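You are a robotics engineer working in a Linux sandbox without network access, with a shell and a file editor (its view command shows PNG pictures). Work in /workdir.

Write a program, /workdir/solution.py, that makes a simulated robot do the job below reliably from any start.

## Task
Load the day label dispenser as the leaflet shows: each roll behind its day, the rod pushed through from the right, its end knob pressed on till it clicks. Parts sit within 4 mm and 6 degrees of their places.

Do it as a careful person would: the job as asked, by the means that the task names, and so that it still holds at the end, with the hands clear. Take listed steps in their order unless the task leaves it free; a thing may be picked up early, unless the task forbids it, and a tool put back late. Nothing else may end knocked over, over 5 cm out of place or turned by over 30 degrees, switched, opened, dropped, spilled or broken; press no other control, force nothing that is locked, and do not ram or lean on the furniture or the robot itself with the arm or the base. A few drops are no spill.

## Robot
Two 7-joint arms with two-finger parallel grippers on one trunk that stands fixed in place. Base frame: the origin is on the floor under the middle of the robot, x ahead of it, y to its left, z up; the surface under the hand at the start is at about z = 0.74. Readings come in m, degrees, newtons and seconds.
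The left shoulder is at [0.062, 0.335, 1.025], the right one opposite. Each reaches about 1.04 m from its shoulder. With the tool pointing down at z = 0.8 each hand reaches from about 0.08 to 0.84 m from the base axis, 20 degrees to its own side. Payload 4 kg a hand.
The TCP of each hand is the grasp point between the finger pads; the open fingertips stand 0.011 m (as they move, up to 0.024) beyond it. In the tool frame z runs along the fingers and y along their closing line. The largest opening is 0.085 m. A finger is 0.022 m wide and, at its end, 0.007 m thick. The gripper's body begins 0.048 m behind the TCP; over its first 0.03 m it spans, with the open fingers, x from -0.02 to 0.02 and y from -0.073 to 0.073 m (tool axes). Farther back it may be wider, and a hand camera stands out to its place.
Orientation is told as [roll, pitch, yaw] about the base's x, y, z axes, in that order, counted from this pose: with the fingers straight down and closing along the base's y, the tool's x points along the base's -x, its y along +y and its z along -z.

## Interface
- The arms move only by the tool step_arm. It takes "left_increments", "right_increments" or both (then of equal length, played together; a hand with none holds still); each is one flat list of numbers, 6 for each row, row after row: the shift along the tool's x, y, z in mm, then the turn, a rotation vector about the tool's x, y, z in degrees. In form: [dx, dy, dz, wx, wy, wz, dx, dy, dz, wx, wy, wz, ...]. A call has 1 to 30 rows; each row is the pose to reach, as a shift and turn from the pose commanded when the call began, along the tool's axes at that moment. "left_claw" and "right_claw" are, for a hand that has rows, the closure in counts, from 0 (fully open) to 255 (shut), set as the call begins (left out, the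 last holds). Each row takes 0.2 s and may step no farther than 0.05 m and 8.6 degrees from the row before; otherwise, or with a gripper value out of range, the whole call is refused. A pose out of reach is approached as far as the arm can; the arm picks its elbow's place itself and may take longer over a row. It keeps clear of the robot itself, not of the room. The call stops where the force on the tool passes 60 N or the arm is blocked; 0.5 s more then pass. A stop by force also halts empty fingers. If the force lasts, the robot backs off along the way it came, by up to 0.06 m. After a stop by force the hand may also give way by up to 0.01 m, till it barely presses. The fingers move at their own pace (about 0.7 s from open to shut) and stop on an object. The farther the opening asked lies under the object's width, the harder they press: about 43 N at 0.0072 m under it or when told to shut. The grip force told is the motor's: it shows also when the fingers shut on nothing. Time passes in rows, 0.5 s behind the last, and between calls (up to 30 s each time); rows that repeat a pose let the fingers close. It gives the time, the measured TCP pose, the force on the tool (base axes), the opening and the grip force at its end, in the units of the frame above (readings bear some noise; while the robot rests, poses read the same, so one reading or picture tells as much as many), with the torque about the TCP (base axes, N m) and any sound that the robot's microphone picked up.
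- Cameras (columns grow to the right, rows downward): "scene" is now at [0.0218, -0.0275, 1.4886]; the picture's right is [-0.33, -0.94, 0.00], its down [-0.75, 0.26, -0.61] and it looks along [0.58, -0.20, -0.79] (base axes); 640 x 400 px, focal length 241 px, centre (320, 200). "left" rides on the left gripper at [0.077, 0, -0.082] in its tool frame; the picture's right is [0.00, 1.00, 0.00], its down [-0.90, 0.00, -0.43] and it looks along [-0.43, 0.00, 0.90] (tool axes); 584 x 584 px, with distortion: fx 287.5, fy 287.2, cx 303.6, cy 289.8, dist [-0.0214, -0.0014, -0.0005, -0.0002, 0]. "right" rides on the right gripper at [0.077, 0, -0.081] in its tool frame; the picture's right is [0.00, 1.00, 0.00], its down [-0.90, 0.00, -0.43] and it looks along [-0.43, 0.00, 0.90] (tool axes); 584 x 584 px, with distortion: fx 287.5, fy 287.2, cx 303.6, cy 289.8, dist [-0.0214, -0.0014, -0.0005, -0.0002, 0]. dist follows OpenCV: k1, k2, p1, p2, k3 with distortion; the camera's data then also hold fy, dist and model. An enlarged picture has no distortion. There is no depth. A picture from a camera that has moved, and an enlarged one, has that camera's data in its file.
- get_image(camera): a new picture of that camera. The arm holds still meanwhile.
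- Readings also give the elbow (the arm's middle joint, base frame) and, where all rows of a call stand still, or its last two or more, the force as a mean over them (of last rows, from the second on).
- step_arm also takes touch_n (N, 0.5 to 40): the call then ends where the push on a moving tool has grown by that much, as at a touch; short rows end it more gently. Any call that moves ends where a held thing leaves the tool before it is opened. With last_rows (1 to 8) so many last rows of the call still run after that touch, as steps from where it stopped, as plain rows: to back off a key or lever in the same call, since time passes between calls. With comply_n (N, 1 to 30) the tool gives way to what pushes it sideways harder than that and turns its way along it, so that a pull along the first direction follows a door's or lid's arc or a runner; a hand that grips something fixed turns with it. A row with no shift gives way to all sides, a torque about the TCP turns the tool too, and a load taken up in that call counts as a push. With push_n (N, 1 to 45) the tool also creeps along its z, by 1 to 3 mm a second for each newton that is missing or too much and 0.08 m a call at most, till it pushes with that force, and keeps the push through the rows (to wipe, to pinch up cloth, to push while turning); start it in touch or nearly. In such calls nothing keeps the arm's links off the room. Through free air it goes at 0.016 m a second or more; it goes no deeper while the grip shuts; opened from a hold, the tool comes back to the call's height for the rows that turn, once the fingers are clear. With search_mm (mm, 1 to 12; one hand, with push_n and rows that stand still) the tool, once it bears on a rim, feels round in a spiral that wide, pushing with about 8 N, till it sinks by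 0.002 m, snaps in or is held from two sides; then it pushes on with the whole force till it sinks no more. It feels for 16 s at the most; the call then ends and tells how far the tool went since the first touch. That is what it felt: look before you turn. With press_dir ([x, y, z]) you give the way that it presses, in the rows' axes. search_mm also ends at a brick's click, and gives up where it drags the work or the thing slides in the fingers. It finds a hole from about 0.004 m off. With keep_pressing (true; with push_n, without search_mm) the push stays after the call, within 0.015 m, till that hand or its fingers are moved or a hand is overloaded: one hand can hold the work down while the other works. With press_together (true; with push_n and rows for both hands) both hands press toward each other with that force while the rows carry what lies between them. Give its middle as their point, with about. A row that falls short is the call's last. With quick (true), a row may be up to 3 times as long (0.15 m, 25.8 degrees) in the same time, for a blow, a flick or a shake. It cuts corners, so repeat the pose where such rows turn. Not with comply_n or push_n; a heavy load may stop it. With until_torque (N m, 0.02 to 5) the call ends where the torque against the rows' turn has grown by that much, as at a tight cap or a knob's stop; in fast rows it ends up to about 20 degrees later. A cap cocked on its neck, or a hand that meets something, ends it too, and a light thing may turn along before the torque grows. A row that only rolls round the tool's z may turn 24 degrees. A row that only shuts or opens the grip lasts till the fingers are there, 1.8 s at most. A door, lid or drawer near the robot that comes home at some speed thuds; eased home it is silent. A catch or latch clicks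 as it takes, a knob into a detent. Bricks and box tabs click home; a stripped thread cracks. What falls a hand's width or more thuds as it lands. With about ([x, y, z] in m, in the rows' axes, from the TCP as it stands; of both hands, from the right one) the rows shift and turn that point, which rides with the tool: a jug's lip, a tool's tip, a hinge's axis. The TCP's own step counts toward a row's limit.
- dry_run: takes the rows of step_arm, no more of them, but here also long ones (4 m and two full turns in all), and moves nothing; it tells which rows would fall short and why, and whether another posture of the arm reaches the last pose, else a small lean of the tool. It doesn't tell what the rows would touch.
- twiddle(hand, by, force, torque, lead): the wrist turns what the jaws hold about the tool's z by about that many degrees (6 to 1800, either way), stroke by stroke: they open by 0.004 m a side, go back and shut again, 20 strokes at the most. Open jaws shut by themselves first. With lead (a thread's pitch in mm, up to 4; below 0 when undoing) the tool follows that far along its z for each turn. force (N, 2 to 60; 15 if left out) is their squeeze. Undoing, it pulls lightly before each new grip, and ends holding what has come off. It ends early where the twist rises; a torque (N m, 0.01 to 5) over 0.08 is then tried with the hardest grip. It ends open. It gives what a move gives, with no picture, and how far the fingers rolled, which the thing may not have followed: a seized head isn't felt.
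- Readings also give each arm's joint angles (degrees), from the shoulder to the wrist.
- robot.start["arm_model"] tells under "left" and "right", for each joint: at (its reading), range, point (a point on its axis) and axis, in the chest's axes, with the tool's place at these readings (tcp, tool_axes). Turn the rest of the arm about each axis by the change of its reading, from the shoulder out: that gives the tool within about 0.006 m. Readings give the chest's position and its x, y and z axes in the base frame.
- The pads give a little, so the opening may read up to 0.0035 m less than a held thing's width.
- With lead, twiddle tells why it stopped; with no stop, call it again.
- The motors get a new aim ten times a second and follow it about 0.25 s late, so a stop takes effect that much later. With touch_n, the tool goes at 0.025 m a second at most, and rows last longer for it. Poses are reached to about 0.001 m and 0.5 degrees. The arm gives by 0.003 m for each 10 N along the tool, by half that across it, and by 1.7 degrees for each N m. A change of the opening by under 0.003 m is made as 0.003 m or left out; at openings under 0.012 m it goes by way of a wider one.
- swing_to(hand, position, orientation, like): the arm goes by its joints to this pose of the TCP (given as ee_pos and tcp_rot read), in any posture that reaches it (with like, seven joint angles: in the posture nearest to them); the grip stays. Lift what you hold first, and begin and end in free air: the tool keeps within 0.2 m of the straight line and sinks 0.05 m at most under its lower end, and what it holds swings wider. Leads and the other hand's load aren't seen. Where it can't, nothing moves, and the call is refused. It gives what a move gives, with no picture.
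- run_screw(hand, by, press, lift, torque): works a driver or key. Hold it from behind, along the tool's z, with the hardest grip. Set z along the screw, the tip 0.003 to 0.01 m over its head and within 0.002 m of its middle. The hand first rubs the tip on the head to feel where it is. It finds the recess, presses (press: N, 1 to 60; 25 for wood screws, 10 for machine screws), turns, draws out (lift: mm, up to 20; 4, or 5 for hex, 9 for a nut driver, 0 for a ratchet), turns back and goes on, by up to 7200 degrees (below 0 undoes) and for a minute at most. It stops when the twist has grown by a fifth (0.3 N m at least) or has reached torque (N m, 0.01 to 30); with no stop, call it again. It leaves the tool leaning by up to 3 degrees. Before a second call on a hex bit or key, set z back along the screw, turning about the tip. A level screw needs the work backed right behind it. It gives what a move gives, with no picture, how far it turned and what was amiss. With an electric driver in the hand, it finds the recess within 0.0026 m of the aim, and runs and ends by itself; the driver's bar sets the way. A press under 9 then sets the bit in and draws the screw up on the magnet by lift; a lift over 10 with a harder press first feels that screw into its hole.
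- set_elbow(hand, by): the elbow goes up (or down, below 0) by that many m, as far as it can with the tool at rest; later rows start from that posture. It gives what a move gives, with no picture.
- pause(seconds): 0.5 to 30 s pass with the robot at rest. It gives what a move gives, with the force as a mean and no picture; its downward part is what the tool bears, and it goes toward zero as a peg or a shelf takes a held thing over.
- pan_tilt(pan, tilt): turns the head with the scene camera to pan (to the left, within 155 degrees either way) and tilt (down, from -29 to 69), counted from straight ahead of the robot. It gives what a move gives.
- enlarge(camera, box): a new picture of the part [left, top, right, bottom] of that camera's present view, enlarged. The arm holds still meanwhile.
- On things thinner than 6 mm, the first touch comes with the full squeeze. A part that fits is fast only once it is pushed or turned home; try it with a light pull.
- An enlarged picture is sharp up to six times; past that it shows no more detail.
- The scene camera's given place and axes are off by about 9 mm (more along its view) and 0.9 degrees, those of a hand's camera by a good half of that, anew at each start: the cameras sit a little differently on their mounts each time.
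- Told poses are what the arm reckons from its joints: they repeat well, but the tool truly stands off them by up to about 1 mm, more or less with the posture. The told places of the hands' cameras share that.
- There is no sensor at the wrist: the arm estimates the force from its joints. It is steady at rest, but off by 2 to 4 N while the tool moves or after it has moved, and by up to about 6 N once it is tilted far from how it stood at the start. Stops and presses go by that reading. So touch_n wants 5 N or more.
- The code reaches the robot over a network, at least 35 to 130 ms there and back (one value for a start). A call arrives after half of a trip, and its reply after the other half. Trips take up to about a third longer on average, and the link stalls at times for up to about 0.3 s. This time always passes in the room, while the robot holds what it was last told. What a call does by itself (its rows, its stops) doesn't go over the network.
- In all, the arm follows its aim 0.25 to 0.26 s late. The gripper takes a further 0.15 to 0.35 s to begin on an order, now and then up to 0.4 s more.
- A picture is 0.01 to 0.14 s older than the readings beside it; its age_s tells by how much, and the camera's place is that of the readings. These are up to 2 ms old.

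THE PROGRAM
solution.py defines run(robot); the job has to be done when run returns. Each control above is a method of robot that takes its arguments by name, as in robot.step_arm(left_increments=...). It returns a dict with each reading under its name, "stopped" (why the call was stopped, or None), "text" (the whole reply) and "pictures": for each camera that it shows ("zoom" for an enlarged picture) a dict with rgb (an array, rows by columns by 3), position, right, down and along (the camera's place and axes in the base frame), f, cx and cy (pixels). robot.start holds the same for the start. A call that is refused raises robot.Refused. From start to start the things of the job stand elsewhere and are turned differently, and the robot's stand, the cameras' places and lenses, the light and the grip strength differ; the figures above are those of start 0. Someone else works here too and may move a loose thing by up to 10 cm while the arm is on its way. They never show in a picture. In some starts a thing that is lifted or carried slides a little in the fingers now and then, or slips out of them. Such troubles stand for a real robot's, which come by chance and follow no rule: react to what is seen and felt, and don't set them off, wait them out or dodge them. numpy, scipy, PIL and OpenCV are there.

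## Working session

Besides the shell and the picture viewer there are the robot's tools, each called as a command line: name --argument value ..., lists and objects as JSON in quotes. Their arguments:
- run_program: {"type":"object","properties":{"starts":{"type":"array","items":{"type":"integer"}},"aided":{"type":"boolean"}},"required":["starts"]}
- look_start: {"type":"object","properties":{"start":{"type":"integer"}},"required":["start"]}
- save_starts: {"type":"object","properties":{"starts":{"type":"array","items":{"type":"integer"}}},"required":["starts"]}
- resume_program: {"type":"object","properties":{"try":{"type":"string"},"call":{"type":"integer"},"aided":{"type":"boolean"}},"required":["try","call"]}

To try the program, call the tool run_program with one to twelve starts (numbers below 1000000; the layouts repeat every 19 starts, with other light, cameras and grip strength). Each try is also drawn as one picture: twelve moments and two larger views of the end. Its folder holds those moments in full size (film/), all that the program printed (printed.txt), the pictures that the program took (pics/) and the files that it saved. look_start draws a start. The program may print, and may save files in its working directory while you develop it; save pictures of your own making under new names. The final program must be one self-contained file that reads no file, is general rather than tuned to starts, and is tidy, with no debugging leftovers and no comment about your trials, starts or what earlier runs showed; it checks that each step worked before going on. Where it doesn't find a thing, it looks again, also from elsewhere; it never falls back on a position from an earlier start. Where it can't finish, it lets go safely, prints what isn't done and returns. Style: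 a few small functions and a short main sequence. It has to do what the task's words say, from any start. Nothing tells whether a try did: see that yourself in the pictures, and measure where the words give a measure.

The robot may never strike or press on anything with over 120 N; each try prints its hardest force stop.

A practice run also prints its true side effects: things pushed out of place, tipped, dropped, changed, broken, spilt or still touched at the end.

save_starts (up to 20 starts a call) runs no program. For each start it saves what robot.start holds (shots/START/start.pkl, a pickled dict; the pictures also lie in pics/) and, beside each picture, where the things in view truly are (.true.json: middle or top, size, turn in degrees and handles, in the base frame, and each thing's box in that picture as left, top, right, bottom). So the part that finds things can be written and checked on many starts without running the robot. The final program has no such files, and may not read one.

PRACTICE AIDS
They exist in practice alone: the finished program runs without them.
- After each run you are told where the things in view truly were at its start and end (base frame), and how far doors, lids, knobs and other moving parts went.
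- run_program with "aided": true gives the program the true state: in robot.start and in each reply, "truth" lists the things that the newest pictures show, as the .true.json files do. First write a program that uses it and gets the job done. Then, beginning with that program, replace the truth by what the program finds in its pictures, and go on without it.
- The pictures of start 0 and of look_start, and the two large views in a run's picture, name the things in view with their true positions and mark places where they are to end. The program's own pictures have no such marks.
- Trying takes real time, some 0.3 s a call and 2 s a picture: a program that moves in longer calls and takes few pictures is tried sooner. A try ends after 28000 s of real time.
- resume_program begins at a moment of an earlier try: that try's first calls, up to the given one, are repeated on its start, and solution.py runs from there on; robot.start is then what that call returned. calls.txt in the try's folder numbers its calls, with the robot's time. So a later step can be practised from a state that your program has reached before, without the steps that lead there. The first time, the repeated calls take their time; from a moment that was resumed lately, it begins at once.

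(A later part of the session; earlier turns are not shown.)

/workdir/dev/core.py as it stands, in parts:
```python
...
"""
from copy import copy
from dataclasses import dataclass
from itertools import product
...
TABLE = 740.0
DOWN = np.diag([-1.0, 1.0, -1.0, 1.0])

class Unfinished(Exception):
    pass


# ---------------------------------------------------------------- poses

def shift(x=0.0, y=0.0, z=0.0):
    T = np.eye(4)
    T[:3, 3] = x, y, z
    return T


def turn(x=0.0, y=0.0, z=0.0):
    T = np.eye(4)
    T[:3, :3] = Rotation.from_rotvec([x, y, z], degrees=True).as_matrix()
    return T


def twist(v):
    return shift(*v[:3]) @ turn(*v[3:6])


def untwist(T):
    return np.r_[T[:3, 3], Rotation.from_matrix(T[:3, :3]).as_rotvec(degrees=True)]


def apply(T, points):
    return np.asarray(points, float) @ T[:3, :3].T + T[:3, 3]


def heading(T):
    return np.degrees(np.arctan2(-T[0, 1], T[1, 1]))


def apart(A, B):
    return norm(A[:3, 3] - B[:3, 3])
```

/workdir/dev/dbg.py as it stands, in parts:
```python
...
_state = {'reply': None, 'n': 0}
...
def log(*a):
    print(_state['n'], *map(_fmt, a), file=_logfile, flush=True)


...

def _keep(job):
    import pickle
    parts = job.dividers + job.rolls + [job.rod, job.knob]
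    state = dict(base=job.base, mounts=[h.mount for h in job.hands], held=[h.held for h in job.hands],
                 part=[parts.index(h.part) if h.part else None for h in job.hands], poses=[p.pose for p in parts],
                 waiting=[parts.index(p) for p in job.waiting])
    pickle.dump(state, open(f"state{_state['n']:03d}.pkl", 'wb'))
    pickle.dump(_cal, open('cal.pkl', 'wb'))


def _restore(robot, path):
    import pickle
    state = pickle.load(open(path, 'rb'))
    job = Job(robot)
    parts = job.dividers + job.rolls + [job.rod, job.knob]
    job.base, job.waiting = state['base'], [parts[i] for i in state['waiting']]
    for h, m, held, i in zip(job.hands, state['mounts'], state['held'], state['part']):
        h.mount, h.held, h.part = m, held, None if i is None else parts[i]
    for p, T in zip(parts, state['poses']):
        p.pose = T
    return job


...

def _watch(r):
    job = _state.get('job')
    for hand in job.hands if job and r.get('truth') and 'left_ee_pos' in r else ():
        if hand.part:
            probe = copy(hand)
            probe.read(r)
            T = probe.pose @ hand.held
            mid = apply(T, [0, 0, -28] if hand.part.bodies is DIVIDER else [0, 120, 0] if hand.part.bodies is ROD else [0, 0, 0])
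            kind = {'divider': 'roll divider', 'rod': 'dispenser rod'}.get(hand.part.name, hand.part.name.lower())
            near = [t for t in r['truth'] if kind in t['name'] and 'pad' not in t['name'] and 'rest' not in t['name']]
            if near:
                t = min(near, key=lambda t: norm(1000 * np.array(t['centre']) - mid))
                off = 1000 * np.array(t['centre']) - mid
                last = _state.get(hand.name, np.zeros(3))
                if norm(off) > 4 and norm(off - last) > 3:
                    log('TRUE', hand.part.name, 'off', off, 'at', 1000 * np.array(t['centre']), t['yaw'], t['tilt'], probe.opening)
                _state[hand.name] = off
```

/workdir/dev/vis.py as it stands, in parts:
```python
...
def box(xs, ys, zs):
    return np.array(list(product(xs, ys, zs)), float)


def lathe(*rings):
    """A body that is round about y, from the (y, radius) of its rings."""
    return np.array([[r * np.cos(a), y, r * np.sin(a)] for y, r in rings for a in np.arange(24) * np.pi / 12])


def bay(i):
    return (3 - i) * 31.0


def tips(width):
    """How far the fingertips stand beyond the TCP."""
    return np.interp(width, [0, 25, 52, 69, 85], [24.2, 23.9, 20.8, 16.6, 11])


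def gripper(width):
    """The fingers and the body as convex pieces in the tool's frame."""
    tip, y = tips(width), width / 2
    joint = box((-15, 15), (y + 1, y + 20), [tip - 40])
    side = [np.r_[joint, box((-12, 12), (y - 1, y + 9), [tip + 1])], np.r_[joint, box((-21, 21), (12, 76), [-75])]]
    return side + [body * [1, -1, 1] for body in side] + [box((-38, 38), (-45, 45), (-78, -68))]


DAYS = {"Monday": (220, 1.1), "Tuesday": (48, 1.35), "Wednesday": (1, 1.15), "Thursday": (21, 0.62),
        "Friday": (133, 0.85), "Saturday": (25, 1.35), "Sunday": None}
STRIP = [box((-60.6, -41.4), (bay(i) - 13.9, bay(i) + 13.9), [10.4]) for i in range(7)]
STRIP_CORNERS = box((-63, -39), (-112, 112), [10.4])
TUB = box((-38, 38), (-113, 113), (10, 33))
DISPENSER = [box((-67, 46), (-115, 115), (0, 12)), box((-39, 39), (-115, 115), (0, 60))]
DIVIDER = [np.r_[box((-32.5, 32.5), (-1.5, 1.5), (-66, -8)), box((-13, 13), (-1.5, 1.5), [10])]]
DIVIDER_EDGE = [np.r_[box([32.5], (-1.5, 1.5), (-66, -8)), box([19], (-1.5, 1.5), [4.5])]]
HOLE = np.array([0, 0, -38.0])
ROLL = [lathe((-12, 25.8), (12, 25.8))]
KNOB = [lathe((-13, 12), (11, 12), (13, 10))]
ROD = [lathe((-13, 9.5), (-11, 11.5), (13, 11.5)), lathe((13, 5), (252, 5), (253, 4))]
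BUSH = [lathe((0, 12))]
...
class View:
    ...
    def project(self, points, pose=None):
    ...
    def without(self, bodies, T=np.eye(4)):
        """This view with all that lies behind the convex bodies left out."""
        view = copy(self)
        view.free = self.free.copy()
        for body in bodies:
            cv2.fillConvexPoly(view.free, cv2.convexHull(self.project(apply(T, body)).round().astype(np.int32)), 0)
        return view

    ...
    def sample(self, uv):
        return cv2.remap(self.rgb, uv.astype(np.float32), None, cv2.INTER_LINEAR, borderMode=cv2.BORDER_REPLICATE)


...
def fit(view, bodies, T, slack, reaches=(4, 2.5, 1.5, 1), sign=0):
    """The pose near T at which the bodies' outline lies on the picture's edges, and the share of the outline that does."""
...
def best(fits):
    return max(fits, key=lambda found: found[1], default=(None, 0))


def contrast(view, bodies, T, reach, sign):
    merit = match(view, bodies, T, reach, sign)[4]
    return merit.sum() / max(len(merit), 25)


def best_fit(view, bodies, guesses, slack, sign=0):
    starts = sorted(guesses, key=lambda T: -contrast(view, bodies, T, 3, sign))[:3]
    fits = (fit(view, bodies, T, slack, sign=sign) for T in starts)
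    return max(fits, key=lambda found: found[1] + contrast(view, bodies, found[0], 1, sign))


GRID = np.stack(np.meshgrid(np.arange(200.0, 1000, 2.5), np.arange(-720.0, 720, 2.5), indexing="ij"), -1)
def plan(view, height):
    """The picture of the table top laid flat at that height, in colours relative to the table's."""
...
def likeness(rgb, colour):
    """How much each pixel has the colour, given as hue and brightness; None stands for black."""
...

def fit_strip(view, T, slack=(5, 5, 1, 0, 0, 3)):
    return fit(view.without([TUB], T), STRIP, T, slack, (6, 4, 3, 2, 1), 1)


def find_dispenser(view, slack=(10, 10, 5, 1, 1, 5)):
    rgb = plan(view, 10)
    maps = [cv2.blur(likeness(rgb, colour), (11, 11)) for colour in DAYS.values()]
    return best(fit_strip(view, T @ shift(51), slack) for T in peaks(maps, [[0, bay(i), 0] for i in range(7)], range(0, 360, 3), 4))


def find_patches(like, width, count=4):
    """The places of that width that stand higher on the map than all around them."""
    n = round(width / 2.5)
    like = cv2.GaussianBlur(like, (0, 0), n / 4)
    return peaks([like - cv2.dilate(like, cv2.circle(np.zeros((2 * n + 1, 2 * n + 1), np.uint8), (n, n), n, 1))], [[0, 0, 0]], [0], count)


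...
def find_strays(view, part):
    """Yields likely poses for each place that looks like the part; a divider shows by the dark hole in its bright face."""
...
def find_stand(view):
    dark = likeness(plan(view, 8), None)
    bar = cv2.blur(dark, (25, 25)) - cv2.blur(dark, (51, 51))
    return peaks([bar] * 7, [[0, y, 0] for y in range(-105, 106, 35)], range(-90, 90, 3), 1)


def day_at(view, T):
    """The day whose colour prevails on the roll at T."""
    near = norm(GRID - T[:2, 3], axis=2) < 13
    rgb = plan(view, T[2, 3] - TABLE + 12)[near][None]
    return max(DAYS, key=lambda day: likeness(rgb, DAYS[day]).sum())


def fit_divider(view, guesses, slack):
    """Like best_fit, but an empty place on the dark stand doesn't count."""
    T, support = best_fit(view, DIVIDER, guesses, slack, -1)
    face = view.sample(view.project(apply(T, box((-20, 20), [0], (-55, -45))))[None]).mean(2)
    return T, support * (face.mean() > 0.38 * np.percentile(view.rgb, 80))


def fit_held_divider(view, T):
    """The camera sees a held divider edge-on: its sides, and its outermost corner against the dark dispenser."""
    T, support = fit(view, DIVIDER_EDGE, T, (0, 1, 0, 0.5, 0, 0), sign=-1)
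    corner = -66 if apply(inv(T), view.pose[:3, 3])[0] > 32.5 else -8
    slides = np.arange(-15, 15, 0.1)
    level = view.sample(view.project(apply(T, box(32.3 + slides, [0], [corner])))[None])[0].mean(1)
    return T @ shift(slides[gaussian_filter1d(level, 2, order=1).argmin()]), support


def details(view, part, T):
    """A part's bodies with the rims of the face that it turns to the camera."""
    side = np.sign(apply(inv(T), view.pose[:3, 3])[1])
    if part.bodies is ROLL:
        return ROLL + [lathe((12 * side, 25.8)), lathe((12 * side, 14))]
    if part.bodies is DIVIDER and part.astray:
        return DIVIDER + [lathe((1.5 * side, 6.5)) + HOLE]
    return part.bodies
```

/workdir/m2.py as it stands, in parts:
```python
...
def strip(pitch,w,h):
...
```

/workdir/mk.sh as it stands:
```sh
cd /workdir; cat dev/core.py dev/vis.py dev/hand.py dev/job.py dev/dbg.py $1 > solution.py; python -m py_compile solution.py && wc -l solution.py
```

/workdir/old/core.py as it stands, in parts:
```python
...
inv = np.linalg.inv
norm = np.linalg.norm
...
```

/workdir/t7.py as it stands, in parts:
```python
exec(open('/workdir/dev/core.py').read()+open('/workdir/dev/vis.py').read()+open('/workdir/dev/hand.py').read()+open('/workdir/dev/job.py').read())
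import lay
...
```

View /tmp/a.png

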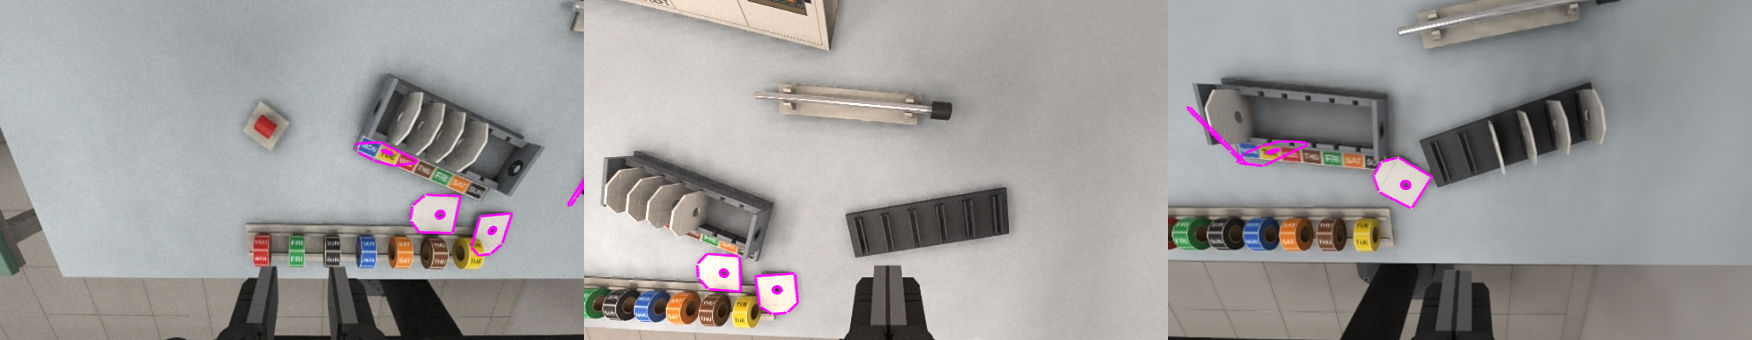

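```bash
cd /workdir && python - <<'E'
s=open('dev/core.py').read()
s=s.replace('from copy import copy\n','from contextlib import suppress\nfrom copy import copy\n')
s=s.replace('''class Unfinished(Exception):
    pass
''','''class Unfinished(Exception):
    """The job can't go on."""


class Slipped(Exception):
    """A part has left the fingers."""
''')
s+='''

def unit(v):
    return v / norm(v)


def between(a, b):
    return np.degrees(np.arccos(np.clip(unit(a) @ unit(b), -1, 1)))


def forward(T):
    return T if abs(heading(T)) < 90 else T @ turn(z=180)


def upright(T):
    """T rolled about its y till its z is uppermost."""
    return T @ turn(y=np.degrees(np.arctan2(T[2, 0], T[2, 2])))
'''
open('dev/core.py','w').write(s)

s=open('dev/vis.py').read()
s=s.replace('''DAYS = {''','''def intrudes(T, width, bodies):
    """Whether the gripper with its camera, standing at T, reaches into any of the convex hulls."""
    pieces = gripper(width) + [box((50, 100), (-24, 24), (-110, -70))]
    points = apply(T, np.concatenate([(p[:, None] * t + p * (1 - t)).reshape(-1, 3) for p in pieces for t in (0.25, 0.5)]))
    return any((points @ hull.equations[:, :3].T + hull.equations[:, 3]).max(1).min() < -1.1 for hull in bodies)


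DAYS = {''').replace('def intrudes(T, width, bodies)','def intrudes(T, width, hulls)').replace('for hull in bodies)','for hull in hulls)')
s=s.replace('''DIVIDER = [''','''LABELS = [box((-63, -37), (-112, 112), [10.4]), box([-37], (-112, 112), (10, 31))]
CASE = [box((-65, 44), (-113, 113), (0, 10))] + [body * [side, side, 1] for side in (-1, 1) for body in
                                                 (box((28, 37), (-113, 113), (0, 31.5)), box((-37, 37), (107, 113), (0, 56)))]
TABLE_TOP = box((0, 1500), (-1000, 1000), (TABLE - 100, TABLE - 2))
DIVIDER = [''',1)
a=s.index('def fit_strip'); b=s.index('def find_dispenser')
s=s[:a]+'''def fit_strip(view, T, slack=(5, 5, 1, 0, 0, 3)):
    view = view.without([TUB], T)
    guesses = sorted((T @ shift(x, y) for x in range(-9, 10, 3) for y in (-4, 0, 4)), key=lambda G: -contrast(view, STRIP, G, 3, 1))
    return best(fit(view, STRIP, G, slack, (5, 3, 2, 1), 1) for G in guesses[:3])


'''+s[b:]
s=s.replace("norm(GRID - T[:2, 3], axis=2) < 13","norm(GRID - T[:2, 3], axis=2) < 20")
a=s.index('def fit_divider'); b=s.index('def fit_held_divider')
s=s[:a]+s[b:]
a=s.index('def details')
s=s[:a]+'''def details(view, part, T):
    """A part's bodies with the rims of the face that it turns to the camera."""
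    facing = unit(apply(inv(T), view.pose[:3, 3]))[1]
    if part.bodies is ROLL and abs(facing) > 0.2:
        return ROLL + [lathe((12 * np.sign(facing), radius)) for radius in (25.8, 14)]
    if part.bodies is DIVIDER and part.astray and abs(facing) > 0.4:
        return DIVIDER + [lathe((1.5 * np.sign(facing), 6.5)) + HOLE]
    return part.bodies


def measure(view, part, guesses, slack):
    """The best fit of a part; for a divider, an empty place on the dark stand doesn't count."""
    bright = part.bodies is DIVIDER
    T, support = best_fit(view, details(view, part, guesses[0]), guesses, slack, -1 if bright and not part.astray else 0)
    face = view.sample(view.project(apply(T, box((-20, 20), [0], (-55, -15))))[None]).mean()
    return T, support * (not bright or face > 0.38 * np.percentile(view.rgb, 80))
'''
open('dev/vis.py','w').write(s)
E
cat > dev/hand.py <<'E'


# ---------------------------------------------------------------- parts and grips

@dataclass(eq=False)
class Part:
    name: str
    bodies: list
    seat: np.ndarray
    width: float
    play: float
    colour: tuple = None
    hands: tuple = ("left", "right")
    pose: np.ndarray = None
    seen: np.ndarray = None
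    astray: bool = False

    def corners(self, T):
        return apply(T, np.concatenate(self.bodies))

    def lose(self, T):
        self.pose, self.seen, self.astray = None, T, True


@dataclass(eq=False)
class Grip:
    """A hand at H in the frame of a part at T. A usual grip is one that the part can be put in its place with."""
    hand: "Hand"
    T: np.ndarray
    H: np.ndarray
    width: float
    gape: float
    usual: bool = True
    cost: float = 0


def grasp(hand, part, lean, share=1.0):
    """The usual pose of the hand on a part; the more it leans, the less deep it goes, to keep off the part's rest."""
    if part.bodies is DIVIDER:
        return turn(y=-lean) @ turn(z=180) @ DOWN @ shift(z=26 * share - 24)
    back, tilt, depth, room = (0, 0, 14, 30) if part.bodies is ROLL else (3.5, 25, 9, 23) if part.bodies is ROD else (3, 0, 6, 11)
    room -= ((part.width + part.play) / 2 + 7) * np.sin(np.radians(abs(lean))) + 11 * np.sin(np.radians(tilt))
    return across(hand, part.width, max(min(room, depth * share), 3), back, lean, tilt)


def across(hand, width, depth, back=0.0, lean=0.0, tilt=0.0):
    """The pose of a hand that shuts along x, its fingertips that deep and its camera to its own side."""
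    return (shift(y=back * hand.side) @ turn(y=-lean) @ turn(x=-tilt * hand.side) @ turn(z=180 + 90 * hand.side)
            @ DOWN @ shift(z=depth - tips(width)))


def least_lean(hand, part, *poses):
    return next((lean for lean in range(0, 45, 3) if all(hand.reaches(T @ grasp(hand, part, lean)) for T in poses)), 45)


def usual_grips(hand, part, T, seat):
    flat = part.bodies is DIVIDER
    ends = [turn(z=0), turn(z=180)] if len(part.hands) == 2 else [turn(z=0)]
    effort = least_lean(hand, part, seat)
    for end, side, lean, share in product(ends, [0] if flat else [0, 180], range(-45, 46, 3), (1, 0.6, 0.25)):
        H = grasp(hand, part, lean, share)
        if hand.name in part.hands and (not flat or lean > -16 and hand.reaches(seat @ H)):
            yield Grip(hand, T @ end @ turn(y=side), H, part.width, part.width + part.play, True, effort + 40 * (1 - share))


def other_grips(hand, part, T):
    """Grips on a part that has fallen: a divider by its faces or by two edges, a round part across its axis."""
    if part.bodies is DIVIDER:
        deep = (4.5, 3, 1.5, 0, -1.5)
        jaws = [(T, shift(z=-33), 3, (-16, -22), 100), (T, shift(z=-28) @ turn(x=90), 76, deep, 125)]
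        jaws += [(T, shift(z=z) @ turn(z=90), 65, deep, cost) for z, cost in ((-40, 100), (-22, 110), (-55, 110))]
    else:
        jaws = [(T @ turn(y=angle), turn(x=90), part.width, (0, -4), 100) for angle in range(0, 180, 15) if part.bodies is not ROD]
    for pose, J, width, depths, cost in jaws:
        for angle, spin, depth in product(range(0, 360, 15), (0, 180), depths):
            H = J @ turn(y=angle) @ turn(z=spin) @ shift(z=depth - tips(width))
            yield Grip(hand, pose, H, width, min(width + 14, 85), False, cost + 4 * (depths[0] - depth))


def meeting(left, right):
    """How a part must be turned so that two hands on it come from above, each from its own side."""
    up, aside = -unit(left[:3, 2] + right[:3, 2] + 1e-6), unit(right[:3, 2] - left[:3, 2] + 1e-6)
    T = np.eye(4)
    T[:3, :3] = np.cross(aside, up), aside, up
    return T


# ---------------------------------------------------------------- hands

class Hand:
    def __init__(self, robot, name):
        self.robot, self.name = robot, name
        self.side = 1 if name == "left" else -1
        self.shoulder = np.array([62.0, 335.0 * self.side, 1025.0])
        self.rest = shift(380, 440 * self.side, 980) @ turn(z=180) @ DOWN
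        self.other = self.part = self.grip = self.held = None
        self.read(robot.pause(seconds=0.5))
        self.whole = View(robot.get_image(camera=name)["pictures"][name])
        self.lens = inv(self.pose) @ self.whole.told
        self.mount = np.eye(4)

    def read(self, reply):
        angles = Rotation.from_euler("xyz", reply[self.name + "_tcp_rot"], degrees=True).as_rotvec(degrees=True)
        self.aim = self.pose = twist(np.r_[1000 * np.array(reply[self.name + "_ee_pos"]), angles]) @ DOWN
        self.opening = 1000 * reply[self.name + "_opening"]

    def check(self, reply):
        """Raises Slipped if the fingers have lost their part."""
        told = f"({self.name} hand): the held thing left" in str(reply["stopped"])
        if self.part and (told or 1000 * reply[self.name + "_opening"] < max(self.grip.width - 5, 1.2)):
            self.part.lose(self.pose @ self.held)
            self.part = None
            raise Slipped

    def reaches(self, T):
        return all(norm(apply(T, [0, 0, z]) - self.shoulder) < 715 for z in (-310, -360))

    def strain(self, T):
        """How awkward a pose is; infinite for one that the arm can't take."""
        slant, spin = between(T[:3, 2], DOWN[:3, 2]), between(T[:2, 0] + 1e-6, (T[:3, 3] - self.shoulder)[:2])
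        return slant + max(spin - 120, 0) if slant < 56 and spin < 155 and self.reaches(T) else np.inf

    def play(self, path, width=None, **options):
        """Goes through the poses, a row for each, unless it is stopped."""
        if width is not None:
            options[self.name + "_claw"] = int(np.clip(3 * (85 - width), 0, 255))
        for i in range(0, len(path), 30):
            rows = [float(v) for T in path[i:i + 30] for v in untwist(inv(self.aim) @ T)]
            reply = self.robot.step_arm(**{self.name + "_increments": rows}, **options)
            self.read(reply)
            self.check(reply)
            self.other.check(reply)
            if reply["stopped"]:
                return
            goal = path[i:i + 30][-1]
            if apart(goal, self.pose) < 2.5:
                self.aim = goal @ twist(0.3 * untwist(inv(goal) @ self.pose))

    def move(self, *poses, step=40.0, **options):
        path = []
        for last, goal in zip((self.aim,) + poses, poses):
            way = untwist(inv(last) @ goal)
            n = int(max(norm(way[:3]) / step, norm(way[3:]) / 8.0)) + 1
            path += [last @ twist(way * (i + 1) / n) for i in range(n)]
        self.play(path, **options)

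    def safe_height(self):
        """The height at which the hand and what it holds pass over all that stands on the table."""
        hang = self.pose[2, 3] - self.part.corners(self.pose @ self.held)[:, 2].min() if self.part else 0
        return TABLE + max(125, 102 + hang)

    def travel(self, goal, **options):
        """Up, across and down to the goal; the wrist turns the way that keeps it off its stops."""
        up, over = (shift(z=max(self.safe_height() - T[2, 3], 0)) @ T for T in (self.pose, goal))
        far = norm(untwist(inv(up) @ over)[3:]) > 130 or up[1, 0] * over[1, 0] < 0 > up[0, 0] + over[0, 0]
        self.move(up, *[shift(*(up + over)[:3, 3] / 2) @ turn(z=180) @ DOWN] * bool(far), over, goal, **options)

    def park(self):
        if apart(self.pose, self.rest) > 10:
            self.travel(self.rest)

    def unwind(self):
        self.read(self.robot.swing_to(hand=self.name, position=list(self.rest[:3, 3] / 1000), orientation=[0, 0, 180],
                                      like=[0, 20, 0, 90, 0, 70, 0]))

    def facing(self, T, distance):
        """The pose from which the camera looks along the -z of T at its origin."""
        return T @ DOWN @ shift(0.15 * distance, 0, -distance) @ shift(*-self.lens[:3, 3])

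    def vantage(self, target, distance, spin=180, lean=0):
        """A pose in reach from which the camera looks down on the target."""
        axis = unit((target - self.shoulder)[1::-1] * [1, -1])
        for angle in range(lean, 60, 3):
            T = self.facing(shift(*target) @ turn(*angle * axis) @ turn(z=spin), distance)
            T[2, 3] = max(T[2, 3], self.safe_height())
            if self.reaches(T):
                break
        return T

    def look(self, points=None, margin=10):
        """A picture from the hand's camera, enlarged round the points if any are given."""
        if points is None:
            picture = self.robot.get_image(camera=self.name)["pictures"][self.name]
        else:
            around = (points[:, None] + box(*[(-margin, margin)] * 3)).reshape(-1, 3)
            uv = self.whole.project(around, self.pose @ self.lens @ self.mount).clip(0, self.whole.size)
            half = max(np.ptp(uv, axis=0).max() / 2, 48)
            middle = ((uv.min(0) + uv.max(0)) / 2).clip(half, self.whole.size - half)
            picture = self.robot.enlarge(camera=self.name, box=[int(v) for v in np.r_[middle - half, middle + half]])["pictures"]["zoom"]
        view = View(picture, self.mount).without(gripper(self.opening), self.pose)
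        return view.without(gripper(self.other.opening), self.other.pose) if self.other.part else view

    def survey(self, points=None, margin=10):
        """Like look, but without what the hand holds."""
        view = self.look(points, margin)
        return view.without(self.part.bodies, self.pose @ self.held) if self.part else view

    def poise(self, grip):
        self.travel(grip.T @ grip.H @ shift(z=-50), width=grip.gape)

    def seize(self, part, grip):
        """From the poise, shuts the fingers on the part; backs off again if they don't find it."""
        goal = grip.T @ grip.H
        self.move(goal @ shift(z=-35), width=grip.gape)
        self.move(goal, step=5, touch_n=8)
        log('reach', part.name, inv(goal) @ self.pose)
        if apart(self.pose, goal) < 4:
            self.play([self.aim], grip.width - 8)
            log('grip', self.opening)
            if -2 < self.opening - grip.width < (0.7 if part.bodies is KNOB else 1.5):
                self.part, self.grip, self.held = part, grip, inv(self.pose) @ grip.T
                return True
            self.play([self.aim], grip.gape)
        self.move(self.pose @ shift(z=-50), step=15)
        return False

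    def release(self):
        self.part = None
        self.play([self.aim], self.grip.width + 8)
        self.move(self.pose @ shift(z=-45), step=12)

    def let_go(self):
        """Sets what it holds down where it was taken from."""
        if self.part and apart(self.pose @ self.held, self.grip.T) > 12:
            source = self.grip.T @ self.grip.H
            self.travel(shift(z=35) @ source)
            self.move(source, step=5, touch_n=7)
        if self.part:
            self.part.pose = self.pose @ self.held
            self.release()

    def holding(self, T):
        """The hand's pose that puts the held part at T."""
        return T @ inv(self.held)

    def slides(self):
        """The poses that the held part may have slid to."""
        pad = self.pose @ shift(z=tips(self.grip.width) - 8)
        return [pad @ twist([x, 0, z, 0, angle, 0]) @ inv(pad) @ self.pose @ self.held
                for x in (0, -5, 5) for z in (0, -4, 4, 8, 12, 16, 20, 25) for angle in (0, -5, 5, -12, 12)]

    def feed(self, T, way, step):
        """Pushes the held part along the way to T for as long as it keeps going; gives how far short it stays."""
        before, short = np.inf, (T - self.pose @ self.held)[:3, 3] @ way
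        while 0.7 < short < before - 1.5:
            self.move(self.holding(T), step=step, touch_n=7)
            before, short = short, (T - self.pose @ self.held)[:3, 3] @ way
        return short
E
cat > dev/job.py <<'E'


# ---------------------------------------------------------------- the job

LEVEL, FREE = (6, 6, 2, 0, 0, 8), (8, 8, 8, 12, 12, 12)
HOPS = sorted(product((0, -1.3, 1.3), repeat=2), key=norm) + [(0, -2.6), (2.6, 0), (0, 2.6), (-2.6, 0)]
VIEWPOINTS = [(-10, -230), (-10, 200), (-150, 150), (100, -300), (100, 250), (-150, -300), (-50, 0), (-50, 450), (-50, -480)]
CALIBRATION = [(-50, 0, 320, 180, 0), (-50, 90, 240, 180, 0), (-50, -90, 240, 180, 0), (-50, 0, 260, 180, 28), (-160, 0, 220, 90, 0),
               (-50, 0, 260, 90, 28), (-50, 0, 330, 180, 0), (0, 0, 220, 270, 0), (-50, 0, 260, 270, 28)]


class Job:
    def __init__(self, robot):
        self.robot, self.dice = robot, np.random.default_rng(0)
        self.hands = self.left, self.right = Hand(robot, "left"), Hand(robot, "right")
        self.left.other, self.right.other = self.right, self.left
        self.case = Part("dispenser", CASE, np.eye(4), 74, 11)
        self.dividers = [Part(f"divider {i + 1}", DIVIDER, shift(0, bay(i + 0.5), 76), 3, 20) for i in range(6)]
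        self.rolls = [Part(f"{day} roll", ROLL, shift(0, bay(i), 35.5), 51, 20, DAYS[day]) for i, day in enumerate(DAYS)]
        self.rod = Part("rod", ROD, shift(0, -126, 38), 23, 16, None, ("right",))
        self.knob = Part("knob", KNOB, shift(0, 126, 38), 24, 11, DAYS["Wednesday"], ("left",))
        self.parts = self.dividers + self.rolls + [self.rod, self.knob]
        self.waiting = list(self.parts)
        self.base = shift(580, 0, TABLE)

    def call(self, hand):
        """Gives the hand the table to itself."""
        if not hand.other.part:
            hand.other.park()
        return hand

    def nearest(self, point):
        return self.call(min(self.hands, key=lambda hand: norm(point - hand.shoulder)))

    def let_go(self):
        for hand in self.hands:
            with suppress(Slipped):
                hand.let_go()

    # ------------------------------------------------------------ the dispenser

    def overlook(self, first, only=None):
        """Yields a hand and its view from one high place after another, beginning near the first."""
        for place in [first[:2, 3]] + [self.base[:2, 3] + offset for offset in VIEWPOINTS]:
            spot = np.r_[place + self.dice.uniform(-25, 25, 2), TABLE]
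            hand = only or self.nearest(spot)
            hand.travel(hand.vantage(spot, 440))
            yield hand, hand.survey()

    def seek_dispenser(self, only=None):
        for _, view in self.overlook(self.base, only):
            T, support = find_dispenser(view)
            log('seek D', support, T)
            if support > 0.65:
                self.base = shift(*T[:2, 3], TABLE) @ turn(z=heading(T))
                return
        raise Unfinished("the dispenser is nowhere to be seen")

    def see_strip(self, hand):
        view = hand.survey(apply(self.base, STRIP_CORNERS))
        for part in self.dividers:
            view = view if part in self.waiting else view.without(DIVIDER, self.base @ part.seat)
        return fit_strip(view, self.base)

    def sight(self, hand, spin=180):
        """Measures the dispenser with the hand that is to work on it."""
        for _ in range(3):
            hand.travel(hand.vantage(apply(self.base, [-51, 0, 10]), 220, spin + heading(forward(self.base))))
            T, support = self.see_strip(hand)
            log('sight', hand.name, support, T)
            if support > 0.8:
                self.base = T
                return
            self.seek_dispenser(hand)
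        raise Unfinished("the dispenser can't be measured")

    def calibrate(self, hand):
        """Finds how the camera sits on the hand from views of the day strip."""
        views = []
        for x, y, distance, spin, lean in CALIBRATION:
            hand.travel(hand.vantage(apply(self.base, [x, y, 10]), distance, spin, lean))
            views.append(hand.look(apply(self.base, STRIP_CORNERS), 20))
        start, v = self.base, np.zeros(10)

        def misses(v):
            corners = apply(start @ twist([*v[6:9], 0, 0, v[9]]), STRIP_CORNERS)
            errors = [(view.project(corners, view.told @ twist(v[:6])) - uv).ravel() * 700 / view.f[0] for view, uv in seen]
            return np.concatenate(errors + [v[:6] / [5, 5, 8, 0.5, 0.5, 0.5], [start[2, 3] + v[8] - TABLE]])

        for first in (True, False, False):
            fits = [best([fit_strip(view, self.base, (10, 10, 10, 1, 1, 3))] + [find_dispenser(view) for _ in range(first)]) for view in views]
            seen = [(view, view.project(apply(T, STRIP_CORNERS))) for view, (T, support) in zip(views, fits) if support > 0.85]
            v = least_squares(misses, v, loss="soft_l1").x
            hand.mount, self.base = twist(v[:6]), start @ twist([*v[6:9], 0, 0, v[9]])
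            for view in views:
                view.pose = view.told @ hand.mount
            log('mount', hand.name, v, len(seen), misses(v).std())
        return len(seen) > 5 and misses(v).std() < 2.5

    def prepare(self):
        T, support = best(find_dispenser(View(self.robot.start["pictures"][hand.name])) for hand in self.hands)
        for hand in self.hands:
            hand.unwind()
        if support > 0.65:
            self.base = shift(*T[:2, 3], TABLE) @ turn(z=heading(T))
        else:
            self.seek_dispenser()
        for hand in self.hands:
            if not (self.calibrate(self.call(hand)) or self.seek_dispenser(hand) or self.calibrate(hand)):
                raise Unfinished("the cameras can't be calibrated")

    def hold_case(self, hand, y, *goals):
        """Grips the dispenser across its walls, so that the arm also reaches it at the goals."""
        ways = (shift(0, y, 20) @ across(hand, 74, 0, tilt=tilt) for tilt in (0, 10, 20, 30))
        H = min(ways, key=lambda H: min(max(hand.strain(T @ H) for T in (self.base, *goals)), 999 + H[2, 2]))
        grip = Grip(hand, self.base, H, 74, 85)
        hand.poise(grip)
        return hand.seize(self.case, grip)

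    def align(self):
        """Turns the dispenser to face the robot, and so that the rod's own rest is out of the rod's way."""
        self.seek(self.rod)
        saddles = apply(self.rod.pose, [[0, 40, 0], [0, 207, 0]])

        def clear(T, margin):
            return all(abs(x) > margin or not -415 < y < -110 for x, y, _ in apply(inv(T), saddles))

        for _ in range(3):
            if abs(heading(self.base)) < 90 and clear(self.base, 33):
                return
            goals = [forward(self.base) @ turn(z=angle) for angle in sorted(range(-24, 25), key=abs)]
            goal = next((T for T in goals if clear(T, 38)), goals[0])
            log('align', self.base, goal)
            hand = self.nearest(self.base[:3, 3])
            self.sight(hand)
            with suppress(Slipped):
                if self.hold_case(hand, 0, goal):
                    if abs(heading(self.base)) > 90:
                        hand.travel(hand.holding(shift(z=12) @ goal), step=20)
                        hand.feed(goal, DOWN[:3, 2], 2)
                    else:
                        hand.move(*(hand.holding(self.base @ twist(untwist(inv(self.base) @ goal) * t)) for t in np.arange(1, 9) / 8))
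                    self.base = goal
                    hand.release()
            self.sight(hand)

    # ------------------------------------------------------------ finding the parts

    def vacant(self, T):
        """Whether no part is known to be at T."""
        return all(part.pose is None or apart(part.pose, T) > 14 for part in self.parts)

    def spot_dividers(self, hand, view, parts):
        for stand in find_stand(view):
            close = hand.survey(apply(stand, box((-35, 35), (-145, 145), (0, 84))))
            fits = [measure(close, parts[-1], [stand @ shift(x, y + dy, 74) for x in (-14, -7, 0, 7) for dy in range(0, 42, 3)], LEVEL)
                    for y in range(105, -148, -42)]
            log('dividers', [(T[:2, 3], q) for T, q in fits])
            for T, support in fits:
                if parts and support > 0.7 and self.vacant(T):
                    parts.pop(0).pose = T

    def spot_resting(self, hand, view, part):
        width, height, yaws = ((24, 27, range(0, 360, 2)) if part is self.rod else (24, 20, range(0, 360, 15)) if part is self.knob else
                               (48, 33.5, range(-90, 90, 15)))
        for height in [11.5, height] if part is self.rod and part.astray else [height]:
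            for spot in find_patches(likeness(plan(view, height), part.colour), width):
                spot = spot @ shift(z=height)
                T, _ = best_fit(view, part.bodies, [spot @ turn(z=yaw) for yaw in yaws], LEVEL)
                if part.bodies is ROLL and colour_at(view, T) != part.colour:
                    continue
                close = hand.survey(np.r_[part.corners(T), part.corners(spot)])
                offsets = range(-12, 13, 4) if part.bodies is ROLL else [0]
                guesses = [T] + [spot @ shift(x, y) @ turn(z=yaw) for x in offsets for y in offsets for yaw in yaws if part is not self.rod]
                T, support = best_fit(close, part.bodies, guesses, FREE if part.astray else LEVEL)
                log('spot', part.name, support, T)
                if support > 0.72 and self.vacant(T):
                    part.pose = upright(T)
                    return

    def spot_fallen(self, hand, view, part):
        for guesses in find_strays(view, part):
            close = hand.survey(part.corners(guesses[0]), 20)
            T, support = best(measure(close, part, [guess], FREE) for guess in guesses)
            log('stray', part.name, support, T)
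            if support > 0.62 and self.vacant(T) and (part.bodies is not ROLL or colour_at(view, T) == part.colour):
                part.pose = T
                return

    def seek(self, wanted):
        """Looks about until it knows where the wanted part is, and notes the others of its kind on the way."""
        usual = self.base @ shift(-10, -230 if wanted.bodies is DIVIDER or wanted is self.rod else 200)
        for tried, (hand, view) in enumerate(self.overlook(usual if wanted.seen is None else wanted.seen)):
            wanted.astray |= tried > 3
            if wanted.astray and wanted is not self.rod:
                self.spot_fallen(hand, view.without(LABELS, self.base), wanted)
            missing = [part for part in self.waiting if part.bodies is wanted.bodies and part.pose is None]
            if wanted.pose is None and wanted.bodies is DIVIDER:
                self.spot_dividers(hand, view.without(DISPENSER, self.base), missing)
            elif wanted.pose is None:
                for part in missing:
                    self.spot_resting(hand, view.without(DISPENSER, self.base), part)
            if wanted.pose is not None:
                return
        raise Unfinished(f"the {wanted.name} is nowhere to be seen")

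    # ------------------------------------------------------------ taking them up

    def grips(self, hand, part, T):
        return [*usual_grips(hand, part, T, self.base @ part.seat), *(other_grips(hand, part, T) if part.astray else ())]

    def choose(self, part, hands, failed):
        """The easiest grip on the part that has room and is unlike those that failed."""
        bodies = [apply(other.pose, body) for other in self.parts if other is not part and other.pose is not None for body in other.bodies]
        hulls = [ConvexHull(body) for body in bodies + [apply(self.base, body) for body in CASE] + [TABLE_TOP]]
        T = part.pose if part.bodies is DIVIDER else upright(part.pose)
        grips = [grip for hand in hands for grip in self.grips(hand, part, T)]
        for grip in grips:
            G = grip.T @ grip.H
            grip.cost += grip.hand.strain(G) + norm(G[:3, 3] - grip.hand.shoulder) / 100
            grip.cost += 40 * sum(abs(G[:3, 1] @ F[:3, 1]) > 0.9 and G[:3, 2] @ F[:3, 2] > 0.98 and apart(G, F) < 12 for F in failed)
        return next((grip for grip in sorted(grips, key=lambda grip: grip.cost) if grip.cost < np.inf
                     and not any(intrudes(grip.T @ grip.H, width, hulls) for width in (grip.gape, grip.width))), None)

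    def refine(self, hand, part, T):
        """Measures a part closely from the poise."""
        guesses = [T @ twist([x, y, 0, 0, 0, angle]) for x in (0, -4, 4) for y in (0, -2, 2, -4, 4, -6, 6) for angle in (0, -4, 4)]
        return measure(hand.look(part.corners(T)), part, guesses, FREE if part.astray else (4, 4, 1, 0, 0, 4))

    def pick(self, part):
        """Takes the part up in a usual grip and gives the hand that holds it."""
        failed, sighted = [], None
        for _ in range(9):
            if part.pose is None:
                self.seek(part)
            grip = self.choose(part, self.hands, failed)
            if grip is None:
                log('no grip', part.name, part.pose)
                part.lose(part.pose)
                continue
            hand = self.call(grip.hand)
            if hand is not sighted and grip.usual:
                self.sight(sighted := hand, self.spin(hand, part))
            hand.poise(grip)
            T, support = self.refine(hand, part, grip.T)
            log('hover', part.name, hand.name, grip.width, grip.cost, support, T, inv(grip.T) @ T)
            if support < (0.6 if part.astray else 0.7):
                part.lose(grip.T)
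                continue
            part.pose = T
            grip = self.choose(part, [hand], failed)
            if grip is None or norm(untwist(inv(hand.pose) @ grip.T @ grip.H @ shift(z=-50))) > 22:
                continue
            if not hand.seize(part, grip):
                failed.append(grip.T @ grip.H)
                part.astray = True
                continue
            hand.move(shift(z=20) @ hand.pose, step=8)
            for _ in range(3):
                hand = hand if hand.grip.usual else self.pass_over(hand)
            if hand.grip.usual:
                if hand is not sighted:
                    self.sight(self.call(hand), self.spin(hand, part))
                return hand
            self.let_go()
        raise Unfinished(f"the {part.name} can't be picked up")

    def spin(self, hand, part):
        return 180 if part.bodies is DIVIDER or part is self.rod else 180 + 90 * hand.side

    def pass_over(self, giver):
        """The other hand takes the part over in a better grip; gives the hand that holds it then."""
        taker, part = giver.other, giver.part
        giver.move(shift(z=max(giver.safe_height() - giver.pose[2, 3], 0)) @ giver.pose)
        if giver.grip.width > 10:
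            self.adopt(giver, *measure(giver.look(part.corners(giver.pose @ giver.held), 20), part, giver.slides(), (3, 3, 3, 4, 4, 4)))
        own, place = inv(giver.held), shift(min(self.base[0, 3], 600), np.clip(self.base[1, 3], -50, 50), TABLE + 165)
        hulls = [ConvexHull(apply(own, body)) for body in gripper(giver.grip.width) + [CAMERA]]
        plans = []
        for grip in self.grips(taker, part, np.eye(4)):
            T = place @ meeting(*[own, grip.T @ grip.H][::giver.side])
            plans.append((grip.cost + giver.strain(T @ own) + taker.strain(T @ grip.T @ grip.H)
                          + abs(90 - between(own[:3, 2], (grip.T @ grip.H)[:3, 2])) * 2, T, grip))
        for cost, T, grip in sorted(plans, key=lambda plan: plan[0]):
            if cost < np.inf and not any(intrudes(grip.T @ grip.H, width, hulls) for width in (grip.gape, grip.width)):
                self.call(giver).travel(T @ own)
                grip.T = giver.pose @ giver.held @ grip.T
                taker.poise(grip)
                found, support = self.refine(taker, part, grip.T)
                log('pass', cost, grip.width, grip.usual, support, inv(grip.T) @ found)
                grip.T = found if support > 0.75 and part.bodies is not DIVIDER else grip.T
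                if not taker.seize(part, grip):
                    return giver
                grip.T, grip.H = giver.grip.T, inv(giver.grip.T) @ taker.pose
                giver.release()
                return taker
        log('no pass')
        return giver

    # ------------------------------------------------------------ putting them in

    def adopt(self, hand, T, support):
        log('held', hand.part.name, support, hand.opening, inv(hand.pose @ hand.held) @ T)
        if support > 0.55:
            hand.held = inv(hand.pose) @ T
        return support > 0.55

    def regard(self, hand, doubt=False):
        """Measures how the part sits in the fingers."""
        part, T = hand.part, hand.pose @ hand.held
        if part.bodies is DIVIDER:
            view = hand.look(apply(T, DIVIDER_EDGE[0]), 30)
            found, support = fit_held_divider(view, T)
            if doubt or support < 0.7 or apart(found, T) > 1.3:
                log('doubt', support, inv(T) @ found)
                other = hand.other
                other.travel(other.facing(shift(*T[:3, 3]) @ turn(z=heading(self.base) + 20 * other.side) @ turn(x=-50 * other.side)
                                          @ turn(z=180 + 90 * other.side), 330))
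                self.adopt(hand, *measure(other.look(part.corners(T), 30), part, hand.slides(), (4, 0, 4, 0, 5, 0)))
                other.park()
                found, support = fit_held_divider(view, hand.pose @ hand.held)
            return self.adopt(hand, found, support) or doubt
        view = hand.look(part.corners(T), 15)
        if part is self.rod:
            head, _ = best_fit(view, ROD[:1], [T @ shift(0, y, z) for y in (-4, 0, 4) for z in (-4, 0, 4)], (0.5, 2, 2, 1, 0, 0))
            guesses = [head @ turn(droop, 0, yaw) for droop in np.arange(-8, 4, 0.5) for yaw in (-0.6, 0, 0.6)]
            return self.adopt(hand, *best_fit(view, ROD, guesses, (0.5, 1, 1, 2, 0, 1)))
        return self.adopt(hand, *measure(view, part, hand.slides(), (0.5, 4, 4, 4, 0, 0.5)))

    def seat_for(self, hand, *also):
        """Where the held part belongs, a round one rolled about its axis as the arm's reach asks."""
        part, seat = hand.part, self.base @ hand.part.seat
        if part.bodies is DIVIDER:
            return seat
        wanted = seat @ grasp(hand, part, least_lean(hand, part, seat, *also))
        return seat @ turn(y=untwist(inv(seat) @ wanted @ hand.held)[4])

    def lower(self, hand):
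        """Feels for the mouth of the slot or bay, and lets the part down into it."""
        part, down, seat = hand.part, DOWN[:3, 2], self.seat_for(hand)
        above, entry = (25, 15) if part.bodies is DIVIDER else (82, 68)
        if part.bodies is ROLL:
            fingertips = apply(inv(self.base) @ hand.holding(seat), box((-11, 11), (-32, 32), [tips(part.width)]))
            seat = shift(z=max(32.5 - fingertips[:, 2].min(), 0)) @ seat
        hand.move(hand.holding(shift(z=above + 12) @ seat), step=15)
        hand.feed(shift(z=above) @ seat, down, 4)
        for hop in HOPS:
            aim = shift(*self.base[:3, :2] @ hop) @ seat
            hand.move(hand.holding(shift(z=above) @ aim))
            short = hand.feed(shift(z=entry) @ aim, down, 2)
            log('hop', hop, short)
            if short < 2:
                short = hand.feed(aim, down, 4)
                log('lower', part.name, short, inv(self.base @ part.seat) @ hand.pose @ hand.held)
                return short < (3 if part.bodies is DIVIDER else 45)
        return False

    def load(self, part):
        hand = self.pick(part)
        for tried in range(3):
            hand.travel(hand.holding(shift(z=50 if part.bodies is DIVIDER else 92) @ self.seat_for(hand)))
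            T, support = self.see_strip(hand)
            log('strip', support, inv(self.base) @ T)
            if tried or support < 0.5 or apart(T, self.base) > 3:
                self.sight(hand, self.spin(hand, part))
                hand.travel(hand.holding(shift(z=50 if part.bodies is DIVIDER else 92) @ self.seat_for(hand)))
            if self.regard(hand, tried or part.astray) and self.lower(hand):
                hand.release()
                part.pose = None
                return

    def in_place(self, part):
        """Looks whether a divider or roll sits where it belongs."""
        seat = self.base @ part.seat
        hand = min(self.hands, key=lambda hand: apart(hand.pose, seat))
        aside = -15 if part.bodies is DIVIDER else 0
        self.call(hand).travel(hand.vantage(apply(seat, [-20, aside, 0]), 150, self.spin(hand, part) + heading(self.base)))
        view = hand.look(part.corners(seat), 20)
        T, support = measure(view, part, [seat @ shift(x, y, z) for x in (0, -3, 3) for y in (0, -1.5, 1.5) for z in (0, 10, 20)], (3, 2, 4, 2, 0, 2))
        log('check', part.name, support, inv(seat) @ T)
        return support > 0.55 and apart(T, seat) < 5

    def thread(self, rod):
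        """Pushes the rod through from the right, while the left hand holds the dispenser."""
        hand, way = self.pick(rod), self.base[:3, 1]
        seat = self.seat_for(hand, self.base @ rod.seat @ shift(y=-250))
        hand.travel(hand.holding(shift(*self.base[:3, :3] @ [24, -252, 10]) @ seat))
        if not (self.hold_case(self.left, 113) and self.regard(hand)):
            return False
        bush = self.base @ shift(0, -113, 38)
        guesses = [bush @ shift(x, 0, z) for x in range(-9, 10, 3) for z in range(-6, 7, 3)]
        T, support = best_fit(hand.survey(apply(bush, BUSH[0]), 15), BUSH, guesses, (3, 0, 3, 0, 0, 0), 1)
        log('bush', support, inv(bush) @ T)
        if support < 0.6:
            return False
        seat = shift(*(T - bush)[:3, 3]) @ seat
        outside = hand.holding(shift(*-248 * way) @ seat)
        hand.move(outside, step=10)
        short = 228 + hand.feed(shift(*-228 * way) @ seat, way, 1.5)
        for x, z in HOPS:
            steer = T @ turn(x=np.degrees(z / max(240 - short, 60)), z=np.degrees(x / max(240 - short, 60))) @ inv(T)
            if x or z:
                hand.move(hand.holding(steer @ shift(*-(short + 9) * way) @ seat), step=5)
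            short = hand.feed(steer @ seat, way, 4)
            log('rod', (x, z), short)
            if short < 2:
                rod.pose = hand.pose @ hand.held
                self.home = Grip(hand, rod.pose, inv(hand.held), rod.width, rod.width + rod.play)
                hand.release()
                return True
        hand.move(outside, step=10)
        return False

    def pinch(self, way, distance):
        """Moves both hands toward each other along the way."""
        count = int(abs(distance) / 4) + 1
        steps = {hand.name + "_increments": [float(v) for i in range(1, count + 1) for v in
                                             np.r_[way @ hand.pose[:3, :3] * hand.side * distance * i / count, 0, 0, 0]] for hand in self.hands}
        reply = self.robot.step_arm(**steps)
        for hand in self.hands:
            hand.read(reply)
        return reply

    def press(self, way):
        """Squeezes knob and rod together till the knob clicks, then eases off."""
        for pressed in range(1, 30):
            reply = self.pinch(way, 1.2)
            clicked = "snap" in str(reply.get("heard")) or "click" in str(reply.get("heard"))
            if clicked or np.dot(reply["left_wrist_force"], way) < -36:
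                break
        log('press', pressed, clicked)
        self.pinch(way, -1.2 * pressed - 2)
        return clicked

    def cap(self, knob):
        """Presses the knob on from the left, while the right hand holds the rod."""
        hand, way = self.pick(knob), -self.base[:3, 1]
        seat = self.seat_for(hand)
        hand.travel(hand.holding(shift(*-26 * way) @ seat))
        self.right.poise(self.home)
        if not (self.right.seize(self.rod, self.home) and self.regard(hand)):
            return False
        for x, z in HOPS:
            aim = shift(*self.base[:3, :3] @ [x, 0, z]) @ seat
            hand.move(hand.holding(shift(*-18 * way) @ aim), step=5)
            short = hand.feed(aim, way, 1.5)
            log('touch', (x, z), short)
            if short < 4 and self.press(way):
                hand.release()
                return True
        hand.move(hand.holding(shift(*-26 * way) @ seat), step=5)
        return False

    def mount(self, part, step):
        """Repeats a step until its part is in place."""
        for _ in range(6):
            done = False
            with suppress(Slipped):
                done = step(part)
            self.let_go()
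            if done or step == self.load and self.in_place(part):
                part.pose = self.base @ part.seat
                self.waiting.remove(part)
                return
            part.astray, part.seen = True, self.base @ part.seat if part.seen is None else part.seen
        raise Unfinished(f"the {part.name} doesn't go into its place")


def run(robot):
    job = Job(robot)
    _state['job'] = job
    try:
        job.prepare()
        job.align()
        _keep(job)
        for part in job.dividers + job.rolls:
            job.mount(part, job.load)
            _keep(job)
        job.mount(job.rod, job.thread)
        _keep(job)
        job.mount(job.knob, job.cap)
    except (Unfinished, robot.Refused) as reason:
        job.let_go()
        print(f"Stopped: {reason}. Not in place: {', '.join(part.name for part in job.waiting)}.")
    for hand in job.hands:
        hand.park()
E
python - <<'E'
s=open('/workdir/dev/vis.py').read()
s=s.replace('''    pieces = gripper(width) + [box((50, 100), (-24, 24), (-110, -70))]
''','''    pieces = gripper(width) + [CAMERA]
''').replace('STRIP = [box','CAMERA = box((50, 100), (-24, 24), (-110, -70))\nSTRIP = [box')
s=s.replace('def day_at','def colour_at').replace('The day whose colour prevails on the roll at T.',"The day's colour that prevails on the roll at T.").replace('max(DAYS, key=lambda day: likeness(rgb, DAYS[day]).sum())','max(DAYS.values(), key=lambda colour: likeness(rgb, colour).sum())')
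open('/workdir/dev/vis.py','w').write(s)
s=open('/workdir/dev/dbg.py').read()
a=s.index('def _keep'); b=s.index('def _watch')
s=s[:a]+'''def _keep(job):
    import pickle
    state = dict(base=job.base, mounts=[h.mount for h in job.hands], poses=[p.pose for p in job.parts],
                 waiting=[job.parts.index(p) for p in job.waiting], home=(job.home.T, job.home.H) if hasattr(job, 'home') else None)
    pickle.dump(state, open(f"state{_state['n']:03d}.pkl", 'wb'))


def _restore(robot, path):
    import pickle
    state = pickle.load(open(path, 'rb'))
    job = _state['job'] = Job(robot)
    job.base, job.waiting = state['base'], [job.parts[i] for i in state['waiting']]
    for h, m in zip(job.hands, state['mounts']):
        h.mount = m
    for p, T in zip(job.parts, state['poses']):
        p.pose = T
    if state['home']:
        job.home = Grip(job.right, *state['home'], 23, 39)
    return job


'''+s[b:]
s=s.replace("kind = {'divider': 'roll divider', 'rod': 'dispenser rod'}.get(hand.part.name, hand.part.name.lower())","kind = {'divider': 'roll divider', 'rod': 'dispenser rod', 'dispenser': 'xx'}.get(hand.part.name.split()[0], hand.part.name.lower().split()[0])")
open('/workdir/dev/dbg.py','w').write(s)
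E
sh mk.sh
```

```text
1212 solution.py
```

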